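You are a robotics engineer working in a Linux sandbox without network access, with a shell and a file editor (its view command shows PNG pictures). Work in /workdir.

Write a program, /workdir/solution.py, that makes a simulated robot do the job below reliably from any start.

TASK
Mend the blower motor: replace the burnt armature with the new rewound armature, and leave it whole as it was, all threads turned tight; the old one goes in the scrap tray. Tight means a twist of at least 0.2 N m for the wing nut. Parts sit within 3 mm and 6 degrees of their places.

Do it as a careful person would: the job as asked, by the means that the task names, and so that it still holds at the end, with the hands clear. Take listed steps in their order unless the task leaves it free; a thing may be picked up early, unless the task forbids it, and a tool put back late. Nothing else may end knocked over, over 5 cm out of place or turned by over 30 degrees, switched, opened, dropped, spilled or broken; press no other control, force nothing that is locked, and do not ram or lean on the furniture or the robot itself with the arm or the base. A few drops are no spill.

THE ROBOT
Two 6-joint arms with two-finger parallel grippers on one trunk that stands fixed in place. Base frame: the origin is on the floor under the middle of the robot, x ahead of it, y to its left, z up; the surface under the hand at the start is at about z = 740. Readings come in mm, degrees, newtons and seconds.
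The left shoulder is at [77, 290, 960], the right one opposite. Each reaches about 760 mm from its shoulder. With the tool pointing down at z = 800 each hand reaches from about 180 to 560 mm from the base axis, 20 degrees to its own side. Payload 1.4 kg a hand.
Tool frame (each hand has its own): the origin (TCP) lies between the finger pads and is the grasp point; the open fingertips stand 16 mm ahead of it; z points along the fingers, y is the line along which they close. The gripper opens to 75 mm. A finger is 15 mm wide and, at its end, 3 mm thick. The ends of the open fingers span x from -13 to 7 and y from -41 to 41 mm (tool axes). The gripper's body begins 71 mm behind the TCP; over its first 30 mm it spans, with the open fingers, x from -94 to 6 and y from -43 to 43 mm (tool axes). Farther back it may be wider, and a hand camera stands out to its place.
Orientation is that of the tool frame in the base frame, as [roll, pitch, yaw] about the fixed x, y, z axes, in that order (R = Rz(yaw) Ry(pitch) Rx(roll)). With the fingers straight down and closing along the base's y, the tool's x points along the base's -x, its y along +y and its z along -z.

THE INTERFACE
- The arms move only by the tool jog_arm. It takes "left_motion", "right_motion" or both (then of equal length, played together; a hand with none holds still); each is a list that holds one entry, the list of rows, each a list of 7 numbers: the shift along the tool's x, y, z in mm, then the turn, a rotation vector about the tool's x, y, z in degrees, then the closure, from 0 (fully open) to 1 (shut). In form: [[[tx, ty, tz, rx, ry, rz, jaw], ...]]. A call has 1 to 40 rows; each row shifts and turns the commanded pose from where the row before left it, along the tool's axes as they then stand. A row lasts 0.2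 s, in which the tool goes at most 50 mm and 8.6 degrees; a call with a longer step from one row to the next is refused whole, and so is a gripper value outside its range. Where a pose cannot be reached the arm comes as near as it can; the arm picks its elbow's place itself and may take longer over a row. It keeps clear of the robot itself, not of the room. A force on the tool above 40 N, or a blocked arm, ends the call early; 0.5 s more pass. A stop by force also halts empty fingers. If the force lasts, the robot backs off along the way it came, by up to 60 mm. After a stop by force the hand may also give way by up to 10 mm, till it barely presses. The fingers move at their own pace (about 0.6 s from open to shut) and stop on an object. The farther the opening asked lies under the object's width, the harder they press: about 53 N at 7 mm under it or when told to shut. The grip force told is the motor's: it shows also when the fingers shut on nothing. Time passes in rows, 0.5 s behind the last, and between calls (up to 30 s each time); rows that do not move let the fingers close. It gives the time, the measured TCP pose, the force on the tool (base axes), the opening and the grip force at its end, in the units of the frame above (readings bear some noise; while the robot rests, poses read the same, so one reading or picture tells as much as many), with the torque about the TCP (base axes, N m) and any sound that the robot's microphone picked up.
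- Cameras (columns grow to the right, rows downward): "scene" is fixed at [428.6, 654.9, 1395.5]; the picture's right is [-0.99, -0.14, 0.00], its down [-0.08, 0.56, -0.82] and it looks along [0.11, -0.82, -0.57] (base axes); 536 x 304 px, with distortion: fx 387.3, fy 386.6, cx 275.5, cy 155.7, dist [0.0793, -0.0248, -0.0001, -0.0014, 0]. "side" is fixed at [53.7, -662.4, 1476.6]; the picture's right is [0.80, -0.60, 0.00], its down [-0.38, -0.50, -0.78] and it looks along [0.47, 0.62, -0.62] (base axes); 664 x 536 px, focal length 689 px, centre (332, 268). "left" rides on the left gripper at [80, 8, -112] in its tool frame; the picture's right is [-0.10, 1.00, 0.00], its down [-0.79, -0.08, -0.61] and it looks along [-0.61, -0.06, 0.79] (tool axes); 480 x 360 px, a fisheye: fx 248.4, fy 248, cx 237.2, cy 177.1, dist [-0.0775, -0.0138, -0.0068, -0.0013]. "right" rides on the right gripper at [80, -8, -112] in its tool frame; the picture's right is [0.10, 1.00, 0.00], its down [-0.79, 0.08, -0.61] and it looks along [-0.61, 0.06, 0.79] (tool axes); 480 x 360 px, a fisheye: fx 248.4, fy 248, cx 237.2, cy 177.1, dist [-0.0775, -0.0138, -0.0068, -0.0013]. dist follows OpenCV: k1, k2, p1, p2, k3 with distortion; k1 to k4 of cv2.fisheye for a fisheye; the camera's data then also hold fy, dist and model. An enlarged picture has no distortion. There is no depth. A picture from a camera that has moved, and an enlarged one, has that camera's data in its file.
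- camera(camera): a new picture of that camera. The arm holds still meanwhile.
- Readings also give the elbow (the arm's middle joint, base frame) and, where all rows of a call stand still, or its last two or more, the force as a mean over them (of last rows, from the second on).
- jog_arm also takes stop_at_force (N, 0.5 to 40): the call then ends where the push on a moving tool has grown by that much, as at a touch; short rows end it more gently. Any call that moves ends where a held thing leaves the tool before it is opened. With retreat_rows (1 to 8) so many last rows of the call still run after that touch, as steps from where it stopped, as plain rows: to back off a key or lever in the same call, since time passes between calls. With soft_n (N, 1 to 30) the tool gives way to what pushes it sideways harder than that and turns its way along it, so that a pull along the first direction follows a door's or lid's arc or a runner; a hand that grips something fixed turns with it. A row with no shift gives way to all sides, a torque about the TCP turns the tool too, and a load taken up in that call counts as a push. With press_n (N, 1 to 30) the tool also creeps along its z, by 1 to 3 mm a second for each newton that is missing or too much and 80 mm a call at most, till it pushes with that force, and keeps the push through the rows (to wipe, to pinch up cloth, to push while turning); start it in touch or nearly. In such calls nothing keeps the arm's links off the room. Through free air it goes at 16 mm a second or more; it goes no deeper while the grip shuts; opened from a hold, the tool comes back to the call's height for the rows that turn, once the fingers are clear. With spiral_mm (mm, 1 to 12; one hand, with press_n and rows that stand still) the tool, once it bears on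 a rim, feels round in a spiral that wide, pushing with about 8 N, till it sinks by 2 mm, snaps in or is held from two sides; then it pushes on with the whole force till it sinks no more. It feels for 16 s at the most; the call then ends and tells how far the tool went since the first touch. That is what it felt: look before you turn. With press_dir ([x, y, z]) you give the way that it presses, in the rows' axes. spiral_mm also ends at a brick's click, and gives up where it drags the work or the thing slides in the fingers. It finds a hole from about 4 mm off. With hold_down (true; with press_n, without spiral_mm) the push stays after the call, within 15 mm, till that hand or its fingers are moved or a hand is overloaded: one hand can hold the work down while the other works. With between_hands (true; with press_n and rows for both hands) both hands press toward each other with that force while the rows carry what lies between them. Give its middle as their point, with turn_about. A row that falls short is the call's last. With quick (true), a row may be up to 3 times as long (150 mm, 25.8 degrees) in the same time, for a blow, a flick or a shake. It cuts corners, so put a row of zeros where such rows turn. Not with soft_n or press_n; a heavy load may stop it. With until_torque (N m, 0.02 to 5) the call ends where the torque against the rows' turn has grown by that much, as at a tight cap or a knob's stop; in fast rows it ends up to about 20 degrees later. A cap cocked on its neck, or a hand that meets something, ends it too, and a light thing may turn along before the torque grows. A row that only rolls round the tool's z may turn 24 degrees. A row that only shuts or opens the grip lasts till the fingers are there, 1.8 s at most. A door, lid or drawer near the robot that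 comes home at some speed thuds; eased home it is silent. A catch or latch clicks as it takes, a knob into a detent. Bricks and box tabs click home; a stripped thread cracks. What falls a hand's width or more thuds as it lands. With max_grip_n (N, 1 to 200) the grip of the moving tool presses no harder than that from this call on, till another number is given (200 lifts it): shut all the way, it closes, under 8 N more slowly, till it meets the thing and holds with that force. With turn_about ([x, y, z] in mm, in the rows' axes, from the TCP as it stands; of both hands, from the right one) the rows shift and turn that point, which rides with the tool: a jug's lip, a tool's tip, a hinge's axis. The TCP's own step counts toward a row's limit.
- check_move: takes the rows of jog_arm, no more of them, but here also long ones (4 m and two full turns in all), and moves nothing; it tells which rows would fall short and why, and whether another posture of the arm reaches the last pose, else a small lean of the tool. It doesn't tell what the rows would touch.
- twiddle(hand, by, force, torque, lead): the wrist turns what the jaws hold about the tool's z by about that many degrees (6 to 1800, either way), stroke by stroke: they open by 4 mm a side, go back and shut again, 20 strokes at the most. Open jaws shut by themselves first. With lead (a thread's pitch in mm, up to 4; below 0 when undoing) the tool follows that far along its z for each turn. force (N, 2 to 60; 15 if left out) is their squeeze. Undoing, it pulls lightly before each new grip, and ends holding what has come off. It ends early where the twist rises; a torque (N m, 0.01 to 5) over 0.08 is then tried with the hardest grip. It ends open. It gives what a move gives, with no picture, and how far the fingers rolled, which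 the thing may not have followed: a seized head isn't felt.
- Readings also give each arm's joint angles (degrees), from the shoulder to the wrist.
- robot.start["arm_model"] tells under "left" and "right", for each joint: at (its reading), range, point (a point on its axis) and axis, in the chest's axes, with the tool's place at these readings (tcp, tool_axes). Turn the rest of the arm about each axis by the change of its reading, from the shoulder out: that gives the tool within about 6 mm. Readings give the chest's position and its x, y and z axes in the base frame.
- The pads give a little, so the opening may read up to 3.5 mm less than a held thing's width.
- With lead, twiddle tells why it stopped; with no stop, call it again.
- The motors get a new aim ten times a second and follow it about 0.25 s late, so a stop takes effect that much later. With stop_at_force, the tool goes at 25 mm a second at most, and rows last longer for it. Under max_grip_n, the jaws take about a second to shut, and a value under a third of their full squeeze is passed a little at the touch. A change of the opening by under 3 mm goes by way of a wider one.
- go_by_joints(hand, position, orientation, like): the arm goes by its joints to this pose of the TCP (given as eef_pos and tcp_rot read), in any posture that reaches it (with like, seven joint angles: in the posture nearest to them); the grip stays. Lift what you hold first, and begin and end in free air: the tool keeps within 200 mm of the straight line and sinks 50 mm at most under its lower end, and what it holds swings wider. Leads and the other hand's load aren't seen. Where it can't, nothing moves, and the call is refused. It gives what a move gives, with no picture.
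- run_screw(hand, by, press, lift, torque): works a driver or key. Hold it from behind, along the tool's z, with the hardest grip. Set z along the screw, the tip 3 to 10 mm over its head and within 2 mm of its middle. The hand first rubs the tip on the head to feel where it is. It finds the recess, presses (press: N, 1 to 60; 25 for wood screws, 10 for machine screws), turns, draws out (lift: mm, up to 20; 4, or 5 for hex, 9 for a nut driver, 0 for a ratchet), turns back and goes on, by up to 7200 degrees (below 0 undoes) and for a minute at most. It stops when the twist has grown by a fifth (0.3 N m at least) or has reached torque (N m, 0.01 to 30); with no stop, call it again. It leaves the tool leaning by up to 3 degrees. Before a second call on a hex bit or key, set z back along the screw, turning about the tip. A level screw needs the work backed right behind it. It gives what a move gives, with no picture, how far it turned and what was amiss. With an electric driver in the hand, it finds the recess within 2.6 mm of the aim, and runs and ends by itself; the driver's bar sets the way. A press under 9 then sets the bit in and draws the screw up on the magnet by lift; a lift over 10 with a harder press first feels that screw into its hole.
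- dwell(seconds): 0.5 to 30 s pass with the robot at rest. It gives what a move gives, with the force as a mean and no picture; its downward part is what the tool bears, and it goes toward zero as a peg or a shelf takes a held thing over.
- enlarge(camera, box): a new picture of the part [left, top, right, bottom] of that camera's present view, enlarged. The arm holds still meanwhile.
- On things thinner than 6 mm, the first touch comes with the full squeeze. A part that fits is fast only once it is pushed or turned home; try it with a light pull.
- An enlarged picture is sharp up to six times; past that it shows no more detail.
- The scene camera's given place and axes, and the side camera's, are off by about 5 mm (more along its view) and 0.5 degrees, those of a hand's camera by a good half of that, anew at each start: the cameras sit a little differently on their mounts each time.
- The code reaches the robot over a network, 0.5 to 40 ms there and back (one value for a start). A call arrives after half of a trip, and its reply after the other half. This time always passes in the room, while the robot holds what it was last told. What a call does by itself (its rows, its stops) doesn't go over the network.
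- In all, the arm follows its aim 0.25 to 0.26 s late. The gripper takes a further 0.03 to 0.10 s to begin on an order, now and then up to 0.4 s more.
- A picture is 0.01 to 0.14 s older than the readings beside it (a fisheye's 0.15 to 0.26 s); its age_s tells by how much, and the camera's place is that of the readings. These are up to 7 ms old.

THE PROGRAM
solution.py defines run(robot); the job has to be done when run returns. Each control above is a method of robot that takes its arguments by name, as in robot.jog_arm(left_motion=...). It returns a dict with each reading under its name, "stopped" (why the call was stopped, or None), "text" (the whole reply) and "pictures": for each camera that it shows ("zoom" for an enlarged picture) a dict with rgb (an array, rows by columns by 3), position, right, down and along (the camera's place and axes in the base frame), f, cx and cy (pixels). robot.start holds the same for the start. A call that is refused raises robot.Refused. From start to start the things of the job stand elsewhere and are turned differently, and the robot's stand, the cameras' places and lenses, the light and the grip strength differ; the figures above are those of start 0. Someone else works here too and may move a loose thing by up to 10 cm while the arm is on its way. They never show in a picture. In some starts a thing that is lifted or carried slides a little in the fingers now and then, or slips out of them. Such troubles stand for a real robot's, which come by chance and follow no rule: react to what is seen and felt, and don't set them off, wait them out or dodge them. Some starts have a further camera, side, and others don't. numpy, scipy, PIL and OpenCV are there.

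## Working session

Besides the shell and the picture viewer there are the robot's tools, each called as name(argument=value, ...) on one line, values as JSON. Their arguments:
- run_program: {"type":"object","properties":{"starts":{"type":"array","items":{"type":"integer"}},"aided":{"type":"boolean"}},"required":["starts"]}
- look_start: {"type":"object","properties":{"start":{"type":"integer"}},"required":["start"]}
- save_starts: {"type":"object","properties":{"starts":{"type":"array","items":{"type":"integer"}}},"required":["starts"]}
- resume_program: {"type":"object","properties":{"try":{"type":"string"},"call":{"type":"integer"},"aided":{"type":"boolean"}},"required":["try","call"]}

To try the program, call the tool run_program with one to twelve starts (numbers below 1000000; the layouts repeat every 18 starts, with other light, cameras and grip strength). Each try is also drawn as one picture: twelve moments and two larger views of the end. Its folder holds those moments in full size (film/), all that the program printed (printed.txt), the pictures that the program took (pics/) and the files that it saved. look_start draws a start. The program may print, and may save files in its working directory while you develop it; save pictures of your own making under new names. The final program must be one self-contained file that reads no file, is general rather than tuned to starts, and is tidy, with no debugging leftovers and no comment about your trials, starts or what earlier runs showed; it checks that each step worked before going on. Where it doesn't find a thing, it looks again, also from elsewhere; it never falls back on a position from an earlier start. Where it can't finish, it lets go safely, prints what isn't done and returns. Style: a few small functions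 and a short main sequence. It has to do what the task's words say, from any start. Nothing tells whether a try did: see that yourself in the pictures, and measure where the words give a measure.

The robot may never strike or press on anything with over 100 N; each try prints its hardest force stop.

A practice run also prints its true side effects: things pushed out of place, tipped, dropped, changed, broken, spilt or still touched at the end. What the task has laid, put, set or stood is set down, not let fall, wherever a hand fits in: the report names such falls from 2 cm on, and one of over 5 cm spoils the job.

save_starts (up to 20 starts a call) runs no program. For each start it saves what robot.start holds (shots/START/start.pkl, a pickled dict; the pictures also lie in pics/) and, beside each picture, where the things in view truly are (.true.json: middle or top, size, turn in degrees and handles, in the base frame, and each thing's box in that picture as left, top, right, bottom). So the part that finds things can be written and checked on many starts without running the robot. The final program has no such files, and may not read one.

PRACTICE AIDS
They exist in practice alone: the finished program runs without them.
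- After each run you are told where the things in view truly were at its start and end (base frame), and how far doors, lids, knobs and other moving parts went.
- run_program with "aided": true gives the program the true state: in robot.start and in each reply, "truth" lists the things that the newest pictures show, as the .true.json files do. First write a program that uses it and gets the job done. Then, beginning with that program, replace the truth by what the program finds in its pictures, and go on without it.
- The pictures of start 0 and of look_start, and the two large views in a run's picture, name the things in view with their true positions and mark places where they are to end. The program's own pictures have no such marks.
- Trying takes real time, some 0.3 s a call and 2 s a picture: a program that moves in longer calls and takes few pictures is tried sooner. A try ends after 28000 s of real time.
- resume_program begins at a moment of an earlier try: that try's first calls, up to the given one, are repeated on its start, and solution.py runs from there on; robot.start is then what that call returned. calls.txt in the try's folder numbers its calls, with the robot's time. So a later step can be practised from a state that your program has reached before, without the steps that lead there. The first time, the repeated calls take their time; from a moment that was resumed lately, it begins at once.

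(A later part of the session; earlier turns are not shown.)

```bash
cd /workdir; cat src/b_shapes.py src/c_vision.py src/e_bench.py
```

```text
# ---------------------------------------------------------------- solids

def rod(radius, low, high, x=0, y=0, top=None, sides=32):
    angle = (np.arange(sides) + .5) * 2 * np.pi / sides
    return np.vstack([np.c_[x + r * np.cos(angle), y + r * np.sin(angle), np.full(sides, z)]
                      for r, z in ((radius, low), (top or radius, high))])


def block(xs, ys, zs):
    return np.array([(x, y, z) for x in xs for y in ys for z in zs], float)


class Shape:
    """A solid of convex pieces, each given as (stuff, corners). Stuff "vague" hides things but shows no edges."""

    def __init__(self, *pieces):
        self.stuff = np.array([stuff for stuff, _ in pieces])
        self.corners = np.vstack([corners for _, corners in pieces])
        self.middle = (self.corners.min(0) + self.corners.max(0)) / 2
        self.planes, self.bounds, self.faces, edges = [], [], [], []
        for i, (stuff, corners) in enumerate(pieces):
            hull = ConvexHull(corners)
            self.faces.extend(corners[hull.simplices])
            self.planes.append(np.unique(hull.equations.round(5), axis=0))
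            self.bounds.append((corners.min(0), corners.max(0)))
            normals = hull.equations[:, :3]
            for (face, j), other in np.ndenumerate(hull.neighbors):
                if other > face and normals[face] @ normals[other] < .9999:
                    edges.append([*corners[np.delete(hull.simplices[face], j)], normals[face], normals[other], [i] * 3])
        self.starts, self.ends, self.left, self.right, piece = np.array(edges).swapaxes(0, 1)
        self.piece = piece[:, 0].astype(int)

    @cached_property
    def surface(self):
        """Points all over the faces."""
        mix = np.array([(i, j, 16 - i - j) for i in range(17) for j in range(17 - i)]) / 16
        points = (mix @ np.array(self.faces)).reshape(-1, 3)
        cells = points // (norm(np.ptp(points, axis=0)) / 16)
        return np.vstack([self.corners[::1 + len(self.corners) // 130], points[np.unique(cells, axis=0, return_index=True)[1]]])

    def hides(self, eye, points, swell=None):
        """Which points lie behind this solid, seen from eye."""
        hidden = np.zeros(len(points), bool)
        for i, planes in enumerate(self.planes):
            rate = (points - eye) @ planes[:, :3].T
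            meet = ((-.15 if swell is None else swell[:, i, None]) - planes @ np.r_[eye, 1]) / (rate + 1e-12)
            hidden |= np.where(rate < 0, meet, 0).max(1) < np.minimum(np.where(rate > 0, meet, 1).min(1), 1)
        return hidden

    def outline(self, eye, spacing):
        """Points along the edges that eye sees, and the edges' directions there."""
        left, right = (((eye - self.starts) * n).sum(1) > 0 for n in (self.left, self.right))
        sharp = (self.left * self.right).sum(1) < .8
        edge = np.flatnonzero(((left != right) | left & sharp) & (self.stuff[self.piece] != "vague"))
        lengths = np.cumsum(norm(self.ends[edge] - self.starts[edge], axis=1))
        along = np.arange(spacing / 2, lengths[-1], spacing)
        k = np.searchsorted(lengths, along)
        ways = self.ends[edge[k]] - self.starts[edge[k]]
        ways /= norm(ways, axis=1)[:, None]
        points, own = self.ends[edge[k]] - (lengths[k] - along)[:, None] * ways, self.piece[edge[k], None]
        seamless = (own != np.arange(len(self.stuff))) & (self.stuff[own] == self.stuff)
        seen = ~self.hides(eye, points, np.where(seamless, .1, -.15))
        return points[seen], ways[seen]

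    def distance(self, points):
        """How far the points lie outside, up to FAR."""
        out = np.full(points.shape[:-1], FAR)
        close = (abs(points - self.middle) < np.ptp(self.corners, axis=0) / 2 + FAR).all(-1)
        points, least = points[close], out[close]
        for planes, (low, high) in zip(self.planes, self.bounds):
            near = ((points > low - FAR) & (points < high + FAR)).all(-1)
            least[near] = np.minimum(least[near], (points[near] @ planes[:, :3].T + planes[:, 3]).max(1))
        out[close] = least
        return out


FAR = 40.0
SIDES = (-1, 1)
STUD_Y, BRIDGE_Z, NUT_Z, STUD_TOP, BEARING_Z = 46, 91, 99, 107.5, 10
STATOR = Shape(
    ("blue", block((-49.5, 49.5), (-74.5, 74.5), (0, 7))), ("label", block((-47.9, -34), (-35, 35), (6, 7.3))),
    ("olive", rod(30.7, 7, 56.5, sides=48)), ("dark", rod(28.4, 55, 56.8, sides=48)),
    *[("steel", rod(6.5, 7, BRIDGE_Z, y=STUD_Y * s)) for s in SIDES],
    *[("steel", rod(3, BRIDGE_Z, STUD_TOP, y=STUD_Y * s)) for s in SIDES],
    *[("olive", block((-9, 9), (27 * s, 54 * s), (51.7, 56.2))) for s in SIDES],
    *[("steel", rod(4.45, 7, 9.7, 38.3 * s, 63 * t, sides=6)) for s in SIDES for t in SIDES])
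BRIDGE = Shape(
    ("grey", block((-10.6, 10.6), (-46, 46), (0, 8))), ("grey", rod(15.1, 0, 8)), ("brass", rod(10.9, 8, 15.5)),
    *[("grey", rod(11.4, 0, 8, y=STUD_Y * s)) for s in SIDES],
    *[("dark", block((-6.6, 6.6), (17 * s, 34 * s), (-16, 0))) for s in SIDES])
WING = [(3.2, 1), (11.7, 5.1), (15.6, 10.5), (15.6, 16.7), (11, 17.5), (3.2, 4.2)]
NUT = Shape(("brass", rod(7.1, 0, 8.5)),
            *[("brass", np.array([(r * s, y, z) for r, z in WING for y in (-1.64, 1.64)])) for s in SIDES])
ARMATURE = Shape(
    ("steel", rod(4, 0, 111.3)), ("core", rod(22.3, 18, 49.3, sides=48)), ("copper", rod(13.6, 55, 75.8)),
    ("white", rod(7.2, 75.8, 79.4)), ("vague", rod(21.5, 49.3, 61, top=17)), ("vague", rod(14, 10, 18, top=20)))
REST = Shape(("wood", block((-30, 30), (-75, 75), (0, 8))),
             *[("disc", rod(24.5, 8, 18, y=45 * s, sides=48)) for s in SIDES],
             *[("hole", rod(6, 17, 18.2, y=45 * s)) for s in SIDES])
TRAY = Shape(("red", block((-54, 54), (-79, 79), (0, 4))),
             *[("red", block((52 * s, 55 * s), (-80, 80), (0, 30))) for s in SIDES],
             *[("red", block((-55, 55), (77 * s, 80 * s), (0, 30))) for s in SIDES])
PALM = Shape(("vague", block((-94, 8), (-55, 55), (-120, -56))))
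WRIST = Shape(("vague", rod(60, -270, -120, x=-45, sides=8)), ("vague", block((0, 105), (-28, 28), (-138, -102))))


@cache
def fingers(opening):
    levels = [(16, -.3, 2.75), (-9.4, .67, 7.34), (-60, 4.1, 28.7)]
    return Shape(*[("rubber", np.array([
        (x, s * (opening / 2 + y), z) for z, inner, outer in pair
        for x, y in ((6.5, inner), (6.5, outer), (.9 * z - 20.2, inner), (.9 * z - 20.2, inner + 2))]))
        for s in SIDES for pair in (levels[:2], levels[1:])],
        *[("vague", np.vstack([block((-96, -60), (s * opening / 2, s * (opening / 2 + 28)), (-75, -50)),
                               block((-32, -28), (s * (opening / 2 + 1), s * (opening / 2 + 4)), (-12,))])) for s in SIDES])


NOWHERE = up(-1e4)


class Thing:
    """A solid and where it is believed to be: by itself, or riding on a base (another thing or an arm)."""

    def __init__(self, name, shape, place=NOWHERE, base=None):
        self.name, self.shape, self.place, self.base = name, shape, place, base
        self.seat = place if base else None

    @property
    def lost(self):
        return self.pose[2, 3] < 0

    @property
    def pose(self):
        return self.base.pose @ self.place if self.base else self.place

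    def put(self, pose, base=None):
        self.place, self.base = inv(base.pose) @ pose if base else pose, base

    @property
    def middle(self):
        return apply(self.pose, self.shape.middle[None])[0]

    @property
    def corners(self):
        return apply(self.pose, self.shape.corners)


# ---------------------------------------------------------------- fitting solids to the edges in a picture

class Picture:
    """An enlarged (so undistorted) picture, taken from the camera pose eye."""

    def __init__(self, data, eye):
        self.rgb, self.eye = np.asarray(data["rgb"]), eye
        self.focal, self.centre = data["f"], np.array([data["cx"], data["cy"]]) - .5
        self.size = np.array(self.rgb.shape[1::-1])
        self.smooth = cv2.GaussianBlur(np.sqrt(self.rgb.astype(np.float32) + 8), (0, 0), .8)

    def project(self, points):
        p = (points - self.eye[:3, 3]) @ self.eye[:3, :3]
        return p[..., :2] / np.maximum(p[..., 2:], 1e-3) * self.focal + self.centre

    def shows(self, points, others):
        pixels = self.project(points)
        seen = ((pixels > 3) & (pixels < self.size - 4)).all(1)
        for other in others:
            back = inv(other.pose)
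            seen[seen] = ~other.shape.hides((back @ self.eye)[:3, 3], apply(back, points[seen]))
        return seen

    def outline(self, shape, pose, others, spacing=4):
        """Edge points of a solid that should show, their pixels and the edges' normals there."""
        eye = (inv(pose) @ self.eye)[:3, 3]
        points, ways = shape.outline(eye, spacing * norm(eye - shape.middle) / self.focal)
        points, ways = apply(pose, points), ways @ pose[:3, :3].T
        seen = self.shows(points, others)
        pixels = self.project(points[seen])
        normals = (self.project(points[seen] + .1 * ways[seen]) - pixels) @ [[0, 1], [-1, 0]]
        return points[seen], pixels, normals / (norm(normals, axis=1)[:, None] + 1e-12)

    def edge_near(self, pixels, normals, reach):
        """How far along each normal the likeliest edge lies, and how clear it is (0 to 1)."""
        steps = np.arange(-reach - 2, reach + 3)
        line = pixels[:, None] + steps[:, None] * normals[:, None]
        beside = (normals @ [[0, 1], [-1, 0]])[:, None]
        colour = sum(cv2.remap(self.smooth, (line + k * beside).astype(np.float32), None, cv2.INTER_LINEAR,
                               borderMode=cv2.BORDER_REPLICATE) for k in (-1.5, 0, 1.5)) / 3
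        slope = norm(colour[:, 2:] - colour[:, :-2], axis=2)
        peak = (slope[:, 1:-1] >= slope[:, 2:]) & (slope[:, 1:-1] > slope[:, :-2])
        best = (np.sqrt(slope[:, 1:-1]) * np.exp(-(steps[2:-2] / reach) ** 2) * peak).argmax(1)
        a, b, c = (slope[np.arange(len(best)), best + k] for k in range(3))
        offset = best - reach + np.clip(.5 * (a - c) / (a - 2 * b + c - 1e-9), -1, 1)
        return offset, np.clip((b - .25) / .6, 0, 1) * peak.any(1)

    @cached_property
    def edge_distances(self):
        """For each of twelve directions, the distance of every pixel to an edge that runs so."""
        gx, gy = cv2.Sobel(self.smooth, -1, 1, 0), cv2.Sobel(self.smooth, -1, 0, 1)
        xx, xy, yy = (gx * gx).sum(2), (gx * gy).sum(2), (gy * gy).sum(2)
        angle, strength = np.arctan2(2 * xy, xx - yy) / 2, 125 * np.sqrt(xx + yy)
        edges = cv2.Canny(*((strength * f(angle)).astype(np.int16) for f in (np.cos, np.sin)), 200, 400, L2gradient=True)
        return np.array([cv2.distanceTransform(np.uint8((edges == 0) | (np.cos(2 * angle - k * np.pi / 6) < .86)),
                                               cv2.DIST_L2, 3) for k in range(12)])


def spread(*sigmas, axes=np.eye(4)):
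    """The covariance of a shift and a turn with these spreads along the axes of a pose."""
    R = np.kron(np.eye(2), axes[:3, :3])
    return R @ np.diag(np.square(sigmas)) @ R.T


def about(pivot, step):
    """The motion that turns about the point pivot, then shifts."""
    return frame(pivot + step[..., :3], step[..., 3:]) @ frame(-pivot)


def search(picture, shape, pose, others, cov, pivot):
    """The step, drawn from cov, that lays the outline best on the picture's edges."""
    rng = np.random.default_rng(0)
    points, _, normals = (a[::1 + len(a) // 200] for a in picture.outline(shape, pose, others, 5))
    way = np.round(np.arctan2(normals[:, 1], normals[:, 0]) * 12 / np.pi).astype(int) % 12
    root = np.linalg.cholesky(cov).T
    draws = rng.normal(size=(2400, 6))
    for level, blur in enumerate((12, 9, 6, 4, 3, 2.5, 2)):
        pixels = np.clip(picture.project(apply(about(pivot, draws @ root), points)).round(), 0, picture.size - 1).astype(int)
        near = 1 / (1 + (picture.edge_distances[way, pixels[..., 1], pixels[..., 0]] / blur) ** 2)
        best = draws[np.argsort(.001 * (draws ** 2).sum(1) * len(points) - near.sum(1))[:30]]
        draws = np.vstack([best, np.repeat(best, 30, 0) + rng.normal(size=(900, 6)) * .35 * .7 ** level])
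    return best[0] @ root


def fit(picture, shape, pose, others, cov, pivot):
    """The step about pivot that brings a solid onto its edges; the share of edges met; the step's information."""
    step = search(picture, shape, pose, others, cov, pivot)
    for reach in (8, 8, 6, 4, 4, 3, 3):
        points, pixels, normals = picture.outline(shape, about(pivot, step) @ pose, others)
        if len(points) < 30:
            return step, 0, None
        offset, clear = picture.edge_near(pixels, normals, reach)
        nudged = picture.project(apply(about(pivot + step[:3], np.eye(6) * .01), points))
        J = ((nudged - pixels) * normals).sum(2).T / .01
        change = np.zeros(6)
        for _ in range(6):
            weighed = J.T * clear / (1 + ((offset - J @ change) * 5 / reach) ** 2) / 3
            change = np.linalg.solve(weighed @ J + inv(cov), weighed @ offset - inv(cov) @ step)
        step = gap(np.eye(4), moved(frame(step[:3], step[3:]), change))
    return step, np.mean(clear * (abs(offset - J @ change) < 1.5)), weighed @ J


# ---------------------------------------------------------------- what is where

STANDING = spread(12, 12, .3, .1, .1, 6)
WANDER = spread(.4, .4, .4, .1, .1, .1)
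GOOD_FIT, FAINT_FIT = .55, .42  # share of an outline that must show; an armature's is faint
ABOVE_ALL = TABLE + 135


class Bench:
    """The things on the table and the arms. One Kalman filter places both from what the hands' cameras see."""

    def __init__(self, robot):
        self.arms, self.Refused = [Arm(robot, "left"), Arm(robot, "right")], robot.Refused
        self.motor, self.rest, self.tray = Thing("motor", STATOR), Thing("rest", REST), Thing("scrap tray", TRAY)
        self.new, self.old = Thing("new armature", ARMATURE), Thing("burnt armature", ARMATURE, up(BEARING_Z), self.motor)
        self.bridge = Thing("brush bridge", BRIDGE, up(BRIDGE_Z), self.motor)
        self.nuts = [Thing("wing nut", NUT, frame((0, STUD_Y * s, NUT_Z), (0, 0, 90)), self.motor) for s in SIDES]
        self.new.seat, self.working = self.old.seat, None
        self.things = [self.motor, self.tray, self.rest, self.new, self.old, self.bridge, *self.nuts]
        sizes = [len(Arm.DOUBT)] * 2 + [6] * len(self.things)
        self.slots = {owner: slice(end - size, end) for owner, size, end in zip(self.arms + self.things, sizes, np.cumsum(sizes))}
        self.cov = np.diag(np.r_[Arm.DOUBT, Arm.DOUBT, np.zeros(6 * len(self.things))] ** 2)

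    def others(self, *but):
        return [thing for thing in self.things if not thing.lost and thing not in but]

    def stand(self, thing, pose, doubt=STANDING):
        """Note that a thing now stands by itself, about there."""
        thing.put(pose)
        slot = self.slots[thing]
        self.cov[slot], self.cov[:, slot] = 0, 0
        self.cov[slot, slot] = doubt

    def look(self, arm, *things, margin=10):
        first = slice(self.slots[arm].start, self.slots[arm].start + 6)
        self.cov[first, first] += WANDER * min(1 + norm(arm.q - arm.looked_from) / 15, 6)
        arm.looked_from = arm.q
        return arm.look(np.vstack([thing.corners for thing in things]), margin)

    def link(self, arm, thing):
        """How the thing's seen place about the TCP depends on all errors."""
        H = np.zeros((6, len(self.cov)))
        H[:, self.slots[arm]], H[:, self.slots[thing]] = -arm.sensitivity, np.eye(6)
        H[:3, self.slots[thing]][:, 3:] = np.radians(np.cross(np.eye(3), arm.pose[:3, 3] - thing.pose[:3, 3])).T
        return H

    def sight(self, arm, thing, picture, hunch=None):
        """Fit a thing that stands by itself, and correct all beliefs by it. Tells whether it was there."""
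        H = self.link(arm, thing)
        doubt, own = H @ self.cov @ H.T, H[:, self.slots[thing]]
        scope = 4 * doubt if hunch is None else inv(inv(4 * doubt) + inv(own @ hunch @ own.T))
        step, score, info = fit(picture, thing.shape, thing.pose, self.others(thing) + arm.hand, scope, arm.pose[:3, 3])
        note("sight", thing.name, step, round(score, 2), np.sqrt(np.diag(doubt)))
        if score < (FAINT_FIT if thing.shape is ARMATURE and hunch is None else GOOD_FIT):
            snap("miss", picture, self.others(), arm.hand)
            return False
        gain = self.cov @ H.T @ inv(doubt + .3 * inv(info + 1e-4 * np.eye(6)))
        self.cov -= gain @ H @ self.cov
        self.cov = (self.cov + self.cov.T) / 2
        for owner, slot in self.slots.items():
            if owner in self.arms:
                owner.errors += gain[slot] @ step
            elif not owner.base:
                owner.place = moved(owner.place, gain[slot] @ step)
        picture.eye = arm.pose @ arm.mount
        return True

    def refine(self, arm, thing, picture, doubt, pivot=None):
        """Fit a thing that rides on a base. Tells whether it was there."""
        pivot = thing.pose[:3, 3] if pivot is None else pivot
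        step, score, _ = fit(picture, thing.shape, thing.pose, self.others(thing) + arm.hand, doubt, pivot)
        there = score >= (FAINT_FIT if thing.shape is ARMATURE else GOOD_FIT)
        if there:
            thing.put(about(pivot, step) @ thing.pose, thing.base)
        note("refine", thing.name, step, round(score, 2), "place", gap(np.eye(4), thing.place))
        snap("refine", picture, self.others(), arm.hand)
        return there

    def calibrate(self, arm):
        """Find how the hand's camera sits, from where it sees the fingers."""
        arm.grip(75)
        tips, palm = arm.hand
        picture = arm.look(apply(arm.pose, block((-25, 7), (-48, 48), (-25, 16))))
        step, score, _ = fit(picture, tips.shape, tips.pose, [palm], spread(3, 3, 3, .3, .3, .3), tips.pose[:3, 3])
        note("mount", arm.side, step, score)
        if score >= GOOD_FIT:
            arm.mount, arm.mount_fit = inv(moved(tips.pose, step)) @ picture.eye, score

    def clearance(self, points, *but):
        """How far each set of points keeps from the table and from the things."""
        least = np.minimum(points[..., 2] - TABLE, FAR)
        for thing in self.others(*but):
            berth = 15 if thing.shape is ARMATURE and not thing.base else 0
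            least = np.minimum(least, thing.shape.distance(apply(inv(thing.pose), points)) - berth)
        return least.min(-1)

    def room(self, tools, opening, load=None, hold=None, but=()):
        """The clearance of a hand, and of the load that it holds so, at these tool poses."""
        points = [shape.surface for shape in (fingers(round(opening)), PALM, WRIST)]
        if load:
            points.append(apply(load.place if hold is None else hold, load.shape.surface))
        return self.clearance(apply(tools, np.vstack(points)), load, *but)

    def travel(self, arm, T):
        """Take the hand, and its load, to T: up, across and down, as high as it takes to keep clear of things."""
        arm.trace(T)
        ends = np.array([arm.pose, T])
        hanging = -min(apply(ends @ arm.load.place, arm.load.shape.corners)[..., 2].min(1) - ends[:, 2, 3]) if arm.load else 16
        best = (-np.inf, None)
        for level in np.arange(np.clip(min(ends[:, 2, 3]), ABOVE_ALL + hanging, 1040), 1080, 35):
            going, coming = (arm.climb(end, level) for end in ends)
            across = np.linspace(going[-1], coming[-1], int(norm(going[-1] - coming[-1]) / 2) + 2)
            legs = [going[1:], across[1:], coming[::-1][1:]]
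            tools = arm.true(np.vstack([arm.q, *legs]))
            room = self.room(tools, arm.opening, arm.load)
            needed = (room[[0, -1]] - 2 + .1 * norm(tools[:, None, :3, 3] - ends[:, :3, 3], axis=2)).min(1).clip(max=20)
            best = max(best, ((room - needed).min(), legs), key=lambda way: way[0])
            if best[0] >= 0:
                break
        note("travel", arm.side, T[:3, 3], "level", round(level), "spare", best[0].round(1), room[[0, -1]])
        if best[0] < -8:
            raise Trouble("no clear way")
        for leg in filter(len, best[1]):
            arm.follow(leg[::-3][::-1])
```

```bash
cd /workdir; cat src/f_search.py src/g_handle.py
```

```text
# ---------------------------------------------------------------- searching the table

def resting(shape, turn, floor=0):
    """The solid turned so, with its middle over the origin and its lowest point on the floor."""
    turned = turn @ frame(-shape.middle)
    return up(floor - apply(turned, shape.corners)[..., 2].min(-1)) @ turned


def tilted(*angles):
    """Turns that tilt a thing by each of these angles, in any direction."""
    return np.vstack([AROUND[::2] @ frame(turn=(angle, 0, 0)) for angle in angles])


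AROUND = spin(np.arange(0, 360, 15))
CELL = 4
CELLS = np.mgrid[200:701:CELL, -520:521:CELL].transpose(1, 2, 0)
# A patch that gives a thing away: its colour against the table's (brightness, red over green and yellow over blue,
# as log ratios), its height in the thing and its size; and the ways in which the thing may rest.
Looks = namedtuple("Looks", "tint height size turns")
LOOKS = {
    "motor": Looks((-.3, -.35, -.5), 7, 55, AROUND),
    "scrap tray": Looks((-.4, .9, .4), 10, 45, AROUND[:12]),
    "rest": Looks((.35, 0, .15), 13, 35, AROUND[:12]),
    "new armature": Looks((-.1, .3, .4), 58, 14, np.r_[AROUND[:1], tilted(90, 106)]),
    "burnt armature": Looks((-1.1, -.1, -.2), 45, 18, np.r_[AROUND[:1], tilted(90, 106)]),
    "brush bridge": Looks((-.2, 0, .6), 14, 9, AROUND[:12]),
    "wing nut": Looks((-.2, 0, .6), 8, 9, AROUND[:12:2])}
LOOKOUTS = [(380, 90, 10), (380, 280, 10), (290, 180, 5), (440, 180, 20)]
HUNCH = spread(14, 14, 14, 4, 4, 9)


def park(bench, arm):
    home = pointing((270, 300 * arm.outward, 1020), 0, 10)
    if norm(gap(arm.pose, home)) > 30:
        bench.travel(arm, home)


def in_view(picture, thing, others):
    return picture.shows(apply(thing.pose, thing.shape.surface), others).mean() > .85


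def overlook(bench, arm, x, y, lean):
    """Give the table to one arm, and sight from a lookout what is in plain view. What is not there is lost."""
    park(bench, bench.arms[arm is bench.arms[0]])
    bench.travel(arm, pointing((x, y * arm.outward, 990), 0, lean))
    bench.working = arm
    if not arm.load and not arm.mount_fit:
        bench.calibrate(arm)
    for thing in bench.others():
        if not thing.base:
            picture = bench.look(arm, thing, margin=30)
            hiding = [other for other in bench.others(thing) if other.base is not thing] + arm.hand
            if thing is bench.motor:
                bench.sight(arm, thing, picture)
            elif in_view(picture, thing, hiding) and not bench.sight(arm, thing, picture):
                thing.put(NOWHERE)


def hunches(bench, arm, thing):
    """The lines of sight along which the hand's camera sees the thing's colour, the likeliest first."""
    looks = LOOKS[thing.name]
    points = np.insert(CELLS, 2, TABLE + looks.height, axis=2)
    picture = arm.look(points.reshape(-1, 3))
    seen = picture.shows(points.reshape(-1, 3), bench.others(thing) + arm.hand).reshape(CELLS.shape[:2])
    colour = 2 * np.log(cv2.remap(picture.smooth, picture.project(points).astype(np.float32), None, cv2.INTER_LINEAR) + .1)
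    colour = (colour - np.median(colour[seen], 0)) @ np.transpose([[1 / 3, 1 / 3, 1 / 3], [1, -1, 0], [.5, .5, -1]])
    weights = np.array([.4, 1, .8])
    like = seen * np.exp(-3 * (norm((colour - looks.tint) * weights, axis=2) / norm(looks.tint * weights)) ** 2)
    score = gaussian_filter(like, looks.size / CELL) - gaussian_filter(like, 2 * looks.size / CELL)
    peaks = (score == maximum_filter(score, 15)) & (score > max(.07, score.max() / 2))
    note("hunches", thing.name, points[peaks][:, :2].tolist(), score[peaks])
    keep("wide", picture, thing.name)
    return points[peaks][np.argsort(-score[peaks])[:3]] - picture.eye[:3, 3]


def spot(bench, arm, thing):
    """Look for a thing on the table by its colour, and confirm it by its outline."""
    looks, eye = LOOKS[thing.name], (arm.pose @ arm.mount)[:3, 3]
    for ray in hunches(bench, arm, thing):
        poses = resting(thing.shape, looks.turns, TABLE)
        patch = (poses @ up(looks.height))[:, :3, 3]
        poses = frame(eye + ray * (patch[:, 2:] - eye[2]) / ray[2] - patch) @ poses
        picture = bench.look(arm, *(Thing("", thing.shape, pose) for pose in poses))
        fits = []
        for pose in poses:
            thing.put(pose)
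            step, score, _ = fit(picture, thing.shape, pose, bench.others(thing) + arm.hand, HUNCH, thing.middle)
            fits.append((score, about(thing.middle, step * [1, 1, 0, 0, 0, 1]) @ pose))
        thing.put(max(fits, key=lambda found: found[0])[1])
        apart = [other for other in bench.others(thing) if other.base is not thing]
        room = min([FAR] + [other.shape.distance(apply(inv(other.pose), thing.corners)).min() for other in apart])
        tilt = .1 if thing.pose[2, 2] > .99 and room > 10 else 3
        bench.stand(thing, thing.pose, spread(50, 50, .3 if room > 10 else 8, tilt, tilt, 20))
        note("  turns", np.array([f[0] for f in fits]), "in view", in_view(picture, thing, arm.hand), round(room))
        found = (in_view(picture, thing, arm.hand) and room > -8 and bench.sight(arm, thing, picture, HUNCH)
                 and bench.sight(arm, thing, bench.look(arm, thing)))
        snap("spot", picture, bench.others(), arm.hand)
        if found:
            note("found", thing.name, thing.middle, thing.pose[:3, 2], heading(thing.pose).round())
            return
    thing.put(NOWHERE)


def spot_in_motor(bench, arm, thing):
    """Look for a part at its own place in the motor, unless another is there."""
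    if thing.seat is None or any(other.seat is thing.seat and other.base is bench.motor for other in bench.things):
        return
    picture = bench.look(arm, Thing("", thing.shape, thing.seat, bench.motor), margin=15)
    for turn in AROUND[:12:2] if thing.shape is NUT else AROUND[:1]:
        thing.place, thing.base = thing.seat @ up(3) @ turn, bench.motor
        if bench.refine(arm, thing, picture, spread(1.5, 1.5, 4, 3, 3, 10 if thing.shape is NUT else 2)):
            return
    thing.put(NOWHERE)


def missing(bench):
    return [thing for thing in bench.things if thing.lost and thing is not bench.rest]


def take_stock(bench):
    """Look over the table, from one lookout after another until nothing is missing."""
    arms = sorted(bench.arms, key=lambda arm: arm is not bench.working)
    for post in LOOKOUTS:
        for arm in arms:
            overlook(bench, arm, *post)
            for thing in bench.things:
                for look_for in (spot_in_motor, spot):
                    if thing.lost and not thing.base:
                        look_for(bench, arm, thing)
            if not missing(bench):
                return
    raise Trouble(f"cannot find the {missing(bench)[0].name}")


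def engage(bench, arm):
    """Let this arm take over the work."""
    if arm is not bench.working:
        overlook(bench, arm, *LOOKOUTS[0])
    for thing in missing(bench):
        lose(bench, thing)


def lose(bench, thing):
    """Give up the belief in where a thing is. The motor is bolted down, so there only the doubt grows."""
    if thing is bench.motor:
        bench.stand(thing, thing.pose)
    else:
        thing.put(NOWHERE)
    raise Trouble(f"the {thing.name} is not where it was")


# ---------------------------------------------------------------- picking up and putting down

def grips(point, pad, yaws, leans):
    """Tool poses, in a thing's frame, that bring the tool's point pad to the thing's point."""
    yaws, leans = (a.ravel() for a in np.meshgrid(yaws, leans))
    return pointing(point, yaws, leans) @ frame(np.negative(pad))


TIP_PAD, TIP_Z, HUB_PAD, HUB_Z = (0, 0, 8), 13.5, (2.5, 0, 13), 7.5
Handling = namedtuple("Handling", "alike grips width opening weight")
HANDLING = {
    ARMATURE: Handling(AROUND, grips((0, 0, 97), (0, 0, 9), [0], np.arange(10, 91, 10)), 7.5, 36, 4),
    BRIDGE: Handling(AROUND[:1], grips((0, 0, 4), (0, 0, 5), [90, 270], np.arange(-20, 41, 5)), 29.5, 48, 0),
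    NUT: Handling(AROUND[::12], grips((0, 0, TIP_Z), TIP_PAD, [90], np.arange(-30, 66, 5)), 30.6, 48, 0)}
BACK = frame((0, 0, -45))


def lying(headings, tilts):
    """Turns that tilt an armature's top towards these headings, with any roll."""
    return np.vstack([spin(yaw) @ frame(turn=(0, tilt, 0)) @ AROUND[::3] for yaw in headings for tilt in tilts])


def rise(bench, thing, pose):
    """How far a thing has to rise from a pose to be clear of all else."""
    heights = np.arange(20, 121, 5)
    room = bench.clearance(apply(up(heights) @ pose, thing.shape.surface), thing)
    return heights[np.argmax(room >= min(15, room.max()))]


def merits(bench, arm, thing, poses, grips):
    """For each pose and grip: how easily the arm brings the thing there, or takes it from there."""
    tools = poses[:, None] @ grips
    ease = arm.solve(np.array([tools, tools @ BACK, up(rise(bench, thing, poses[0])) @ tools]))[1].min(0)
    return np.where(ease > 4, ease.clip(max=25) - 12 * tools[..., 2, 2] - 4 * tools[..., 0, 0], -np.inf)


def handiest(bench, thing, poses, grip, merit):
    """The best of the poses at which the hand has room, with its merit."""
    way_in = frame(np.outer(np.linspace(0, 1, 4), BACK[:3, 3]))
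    for i in np.argsort(-merit)[:np.isfinite(merit).sum()]:
        if bench.room(poses[i] @ grip @ way_in, HANDLING[thing.shape].opening, but=[thing]).min() > 0:
            return poses[i], merit[i]
    return None, -np.inf


def handiest_target(bench, arm, targets):
    """The best of the targets for the load as it is held; or None."""
    thing, grip = arm.load, inv(arm.load.place)
    merit = merits(bench, arm, thing, targets, grip[None])[:, 0] - .02 * norm(gap(thing.pose, targets)[:, 3:], axis=1)
    return handiest(bench, thing, targets, grip, merit)[0]


def plan(bench, thing, targets, arms=None, grips=None):
    """An arm and a grip that can take the thing to one of the targets; or None."""
    grips = HANDLING[thing.shape].grips if grips is None else grips
    starts, options, best = thing.pose @ HANDLING[thing.shape].alike, [], (-np.inf, None)
    for arm in arms or bench.arms:
        taking, giving = (merits(bench, arm, thing, poses, grips) for poses in (starts, targets))
        options += [(min(take.max(), give.max()), arm, grip, take, give) for grip, take, give in zip(grips, taking.T, giving.T)]
    for hope, arm, grip, take, give in sorted(options, key=lambda option: -option[0]):
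        if hope > best[0]:
            start, merit = handiest(bench, thing, starts, grip, take)
            if merit > best[0]:
                merit = min(merit, handiest(bench, thing, targets, grip, give)[1])
                best = max(best, (merit, (arm, inv(thing.pose) @ start @ grip)), key=lambda way: way[0])
    note("plan", thing.name, best[1] and (best[1][0].side, round(best[0] - 16), "lean", round(np.degrees(np.arccos(-best[1][1][2, 2])))))
    return best[1]


def see(bench, arm, thing):
    """Look at a thing that stands on the table or sits in another."""
    picture = bench.look(arm, thing, thing.base or thing, margin=15)
    if not bench.sight(arm, thing.base or thing, picture):
        lose(bench, thing.base or thing)
    if thing.base and not bench.refine(arm, thing, picture, spread(.7, .7, 1.5, 1.5, 1.5, 10)):
        lose(bench, thing)


def check_hold(bench, arm, picture=None):
    """Find how the load sits in the fingers, where it may have slid or swung."""
    thing, place = arm.load, arm.load.place
    picture = picture or bench.look(arm, thing, margin=20)
    for swing, doubt in ((0, 1), (0, 9), (30, 9), (-30, 9), (60, 9), (-60, 9)):
        thing.place = frame(turn=(0, swing, 0)) @ place
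        if bench.refine(arm, thing, picture, doubt * spread(3, .5, 3, 1, 3, 2, axes=arm.pose), arm.pose[:3, 3]):
            return
    thing.place = place
    raise Trouble(f"cannot see how the {thing.name} sits in the hand")


def lift(bench, arm):
    thing = arm.load
    top = up(rise(bench, thing, thing.pose)) @ arm.pose
    arm.follow(arm.line(top, 6), free=False)
    state(arm, "lifted", top)
    arm.settle(top, 4, 3)
    check_hold(bench, arm)


def pick(bench, thing, arm, grip):
    how, turned = HANDLING[thing.shape], thing.pose @ grip
    engage(bench, arm)
    tool = lambda: min(thing.pose @ how.alike @ grip, key=lambda T: norm(gap(T, turned)[3:]))
    arm.grip(how.opening)
    bench.travel(arm, tool() @ BACK)
    see(bench, arm, thing)
    arm.follow(arm.line(tool() @ up(-10), 10))
    see(bench, arm, thing)
    arm.settle(tool(), 1.2)
    state(arm, "at grip", tool())
    arm.grip(0)
    state(arm, "shut", tool())
    if abs(arm.opening - how.width) > 3:
        raise Trouble(f"missed the {thing.name}")
    thing.put(thing.pose, arm)
    arm.load, arm.weight = thing, how.weight
    lift(bench, arm)


def lower(bench, arm, base, places, hover=None, slack=4):
    """Bring the load down to the handiest of the places (in the base's frame), and tell which that is.

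    Where it has to enter something, it is aimed closely at the height hover, and must get to within slack of the place."""
    engage(bench, arm)
    thing = arm.load
    target = handiest_target(bench, arm, base.pose @ places)
    if target is None:
        raise Trouble(f"no way to put the {thing.name} down")
    place = inv(base.pose) @ target
    note("lower", thing.name, "tool z", (target @ inv(thing.place))[:3, 2], "y", (target @ inv(thing.place))[:3, 1], "axis", target[:3, 2])
    tool = lambda height: up(height) @ base.pose @ place @ inv(thing.place)

    def aim():
        picture = bench.look(arm, thing, base)
        if not bench.sight(arm, base, picture):
            lose(bench, base)
        check_hold(bench, arm, picture)
        note("  aim", gap(tool(0), arm.pose))

    bench.travel(arm, tool(rise(bench, thing, target)))
    aim()
    for _ in range(5):
        if hover:
            arm.follow(arm.line(tool(hover), 5))
            arm.settle(tool(hover), 1.5)
            aim()
            arm.settle(tool(hover), .9)
            state(arm, "hover", tool(0))
        arm.follow(arm.line(tool(-6), 4), free=False, relax=False)
        state(arm, "down", tool(0))
        if gap(tool(0), arm.pose)[2] < slack or not hover:
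            return place
    raise Trouble(f"the {thing.name} does not go home")


def let_go(arm):
    """Leave the load to what it rests on, and draw the hand back."""
    thing, arm.load, arm.weight = arm.load, None, 0
    arm.send([arm.holding(arm.q)] * 3, HANDLING[thing.shape].opening)
    state(arm, "opened")
    arm.follow(arm.line(arm.pose @ BACK, 10))


def bare_spot(bench, thing):
    """Poses, in the motor's frame, on a bare piece of the table near it. An armature lies with its top ahead."""
    laid, middle = thing.shape is ARMATURE, bench.motor.pose[:2, 3]
    spots = np.insert(middle + np.mgrid[-170:171:20, -290:251:20].reshape(2, -1).T, 2, TABLE, axis=1)
    room = np.min([norm(spots[:, None, :2] - other.corners[:, :2], axis=2).min(1) - 80 * (other.shape is ARMATURE and not other.base)
                   for other in bench.others(thing)], 0) - np.ptp(thing.shape.corners, axis=0).max() / 2
    room = np.minimum(room, 10 + bench.room(up(36) @ pointing(spots, 0, 5), 48, but=[thing]))
    cost = norm(spots[:, :2] - middle - (-110, -200 if laid else 80), axis=1) + 20 * (30 - room).clip(0) + 1000 * (spots[:, 0] < 290)
    return inv(bench.motor.pose) @ frame(spots[cost.argmin()]) @ resting(thing.shape, lying((-20, 0, 20), (75, 90)) if laid else AROUND)


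def set_aside(bench, thing):
    """Put a thing down on a bare piece of the table."""
    if thing.base not in bench.arms:
        way = plan(bench, thing, bench.motor.pose @ bare_spot(bench, thing))
        if not way:
            raise Trouble(f"no hand can take the {thing.name}")
        pick(bench, thing, *way)
    arm = thing.base
    take_stock(bench)
    place = lower(bench, arm, bench.motor, bare_spot(bench, thing))
    bench.stand(thing, bench.motor.pose @ place, spread(2, 2, .3, .1, .1, 4))
    let_go(arm)
    see(bench, arm, thing)


def take(bench, thing, targets, arms=None, grips=None):
    """Get a thing into a hand that can bring it to one of the targets, if need be by way of a better place."""
    for _ in range(3):
        if thing.base not in bench.arms and (way := plan(bench, thing, targets, arms, grips)):
            pick(bench, thing, *way)
        if thing.base in (arms or bench.arms) and handiest_target(bench, thing.base, targets) is not None:
            return thing.base
        set_aside(bench, thing)
    raise Trouble(f"no way to move the {thing.name}")
```

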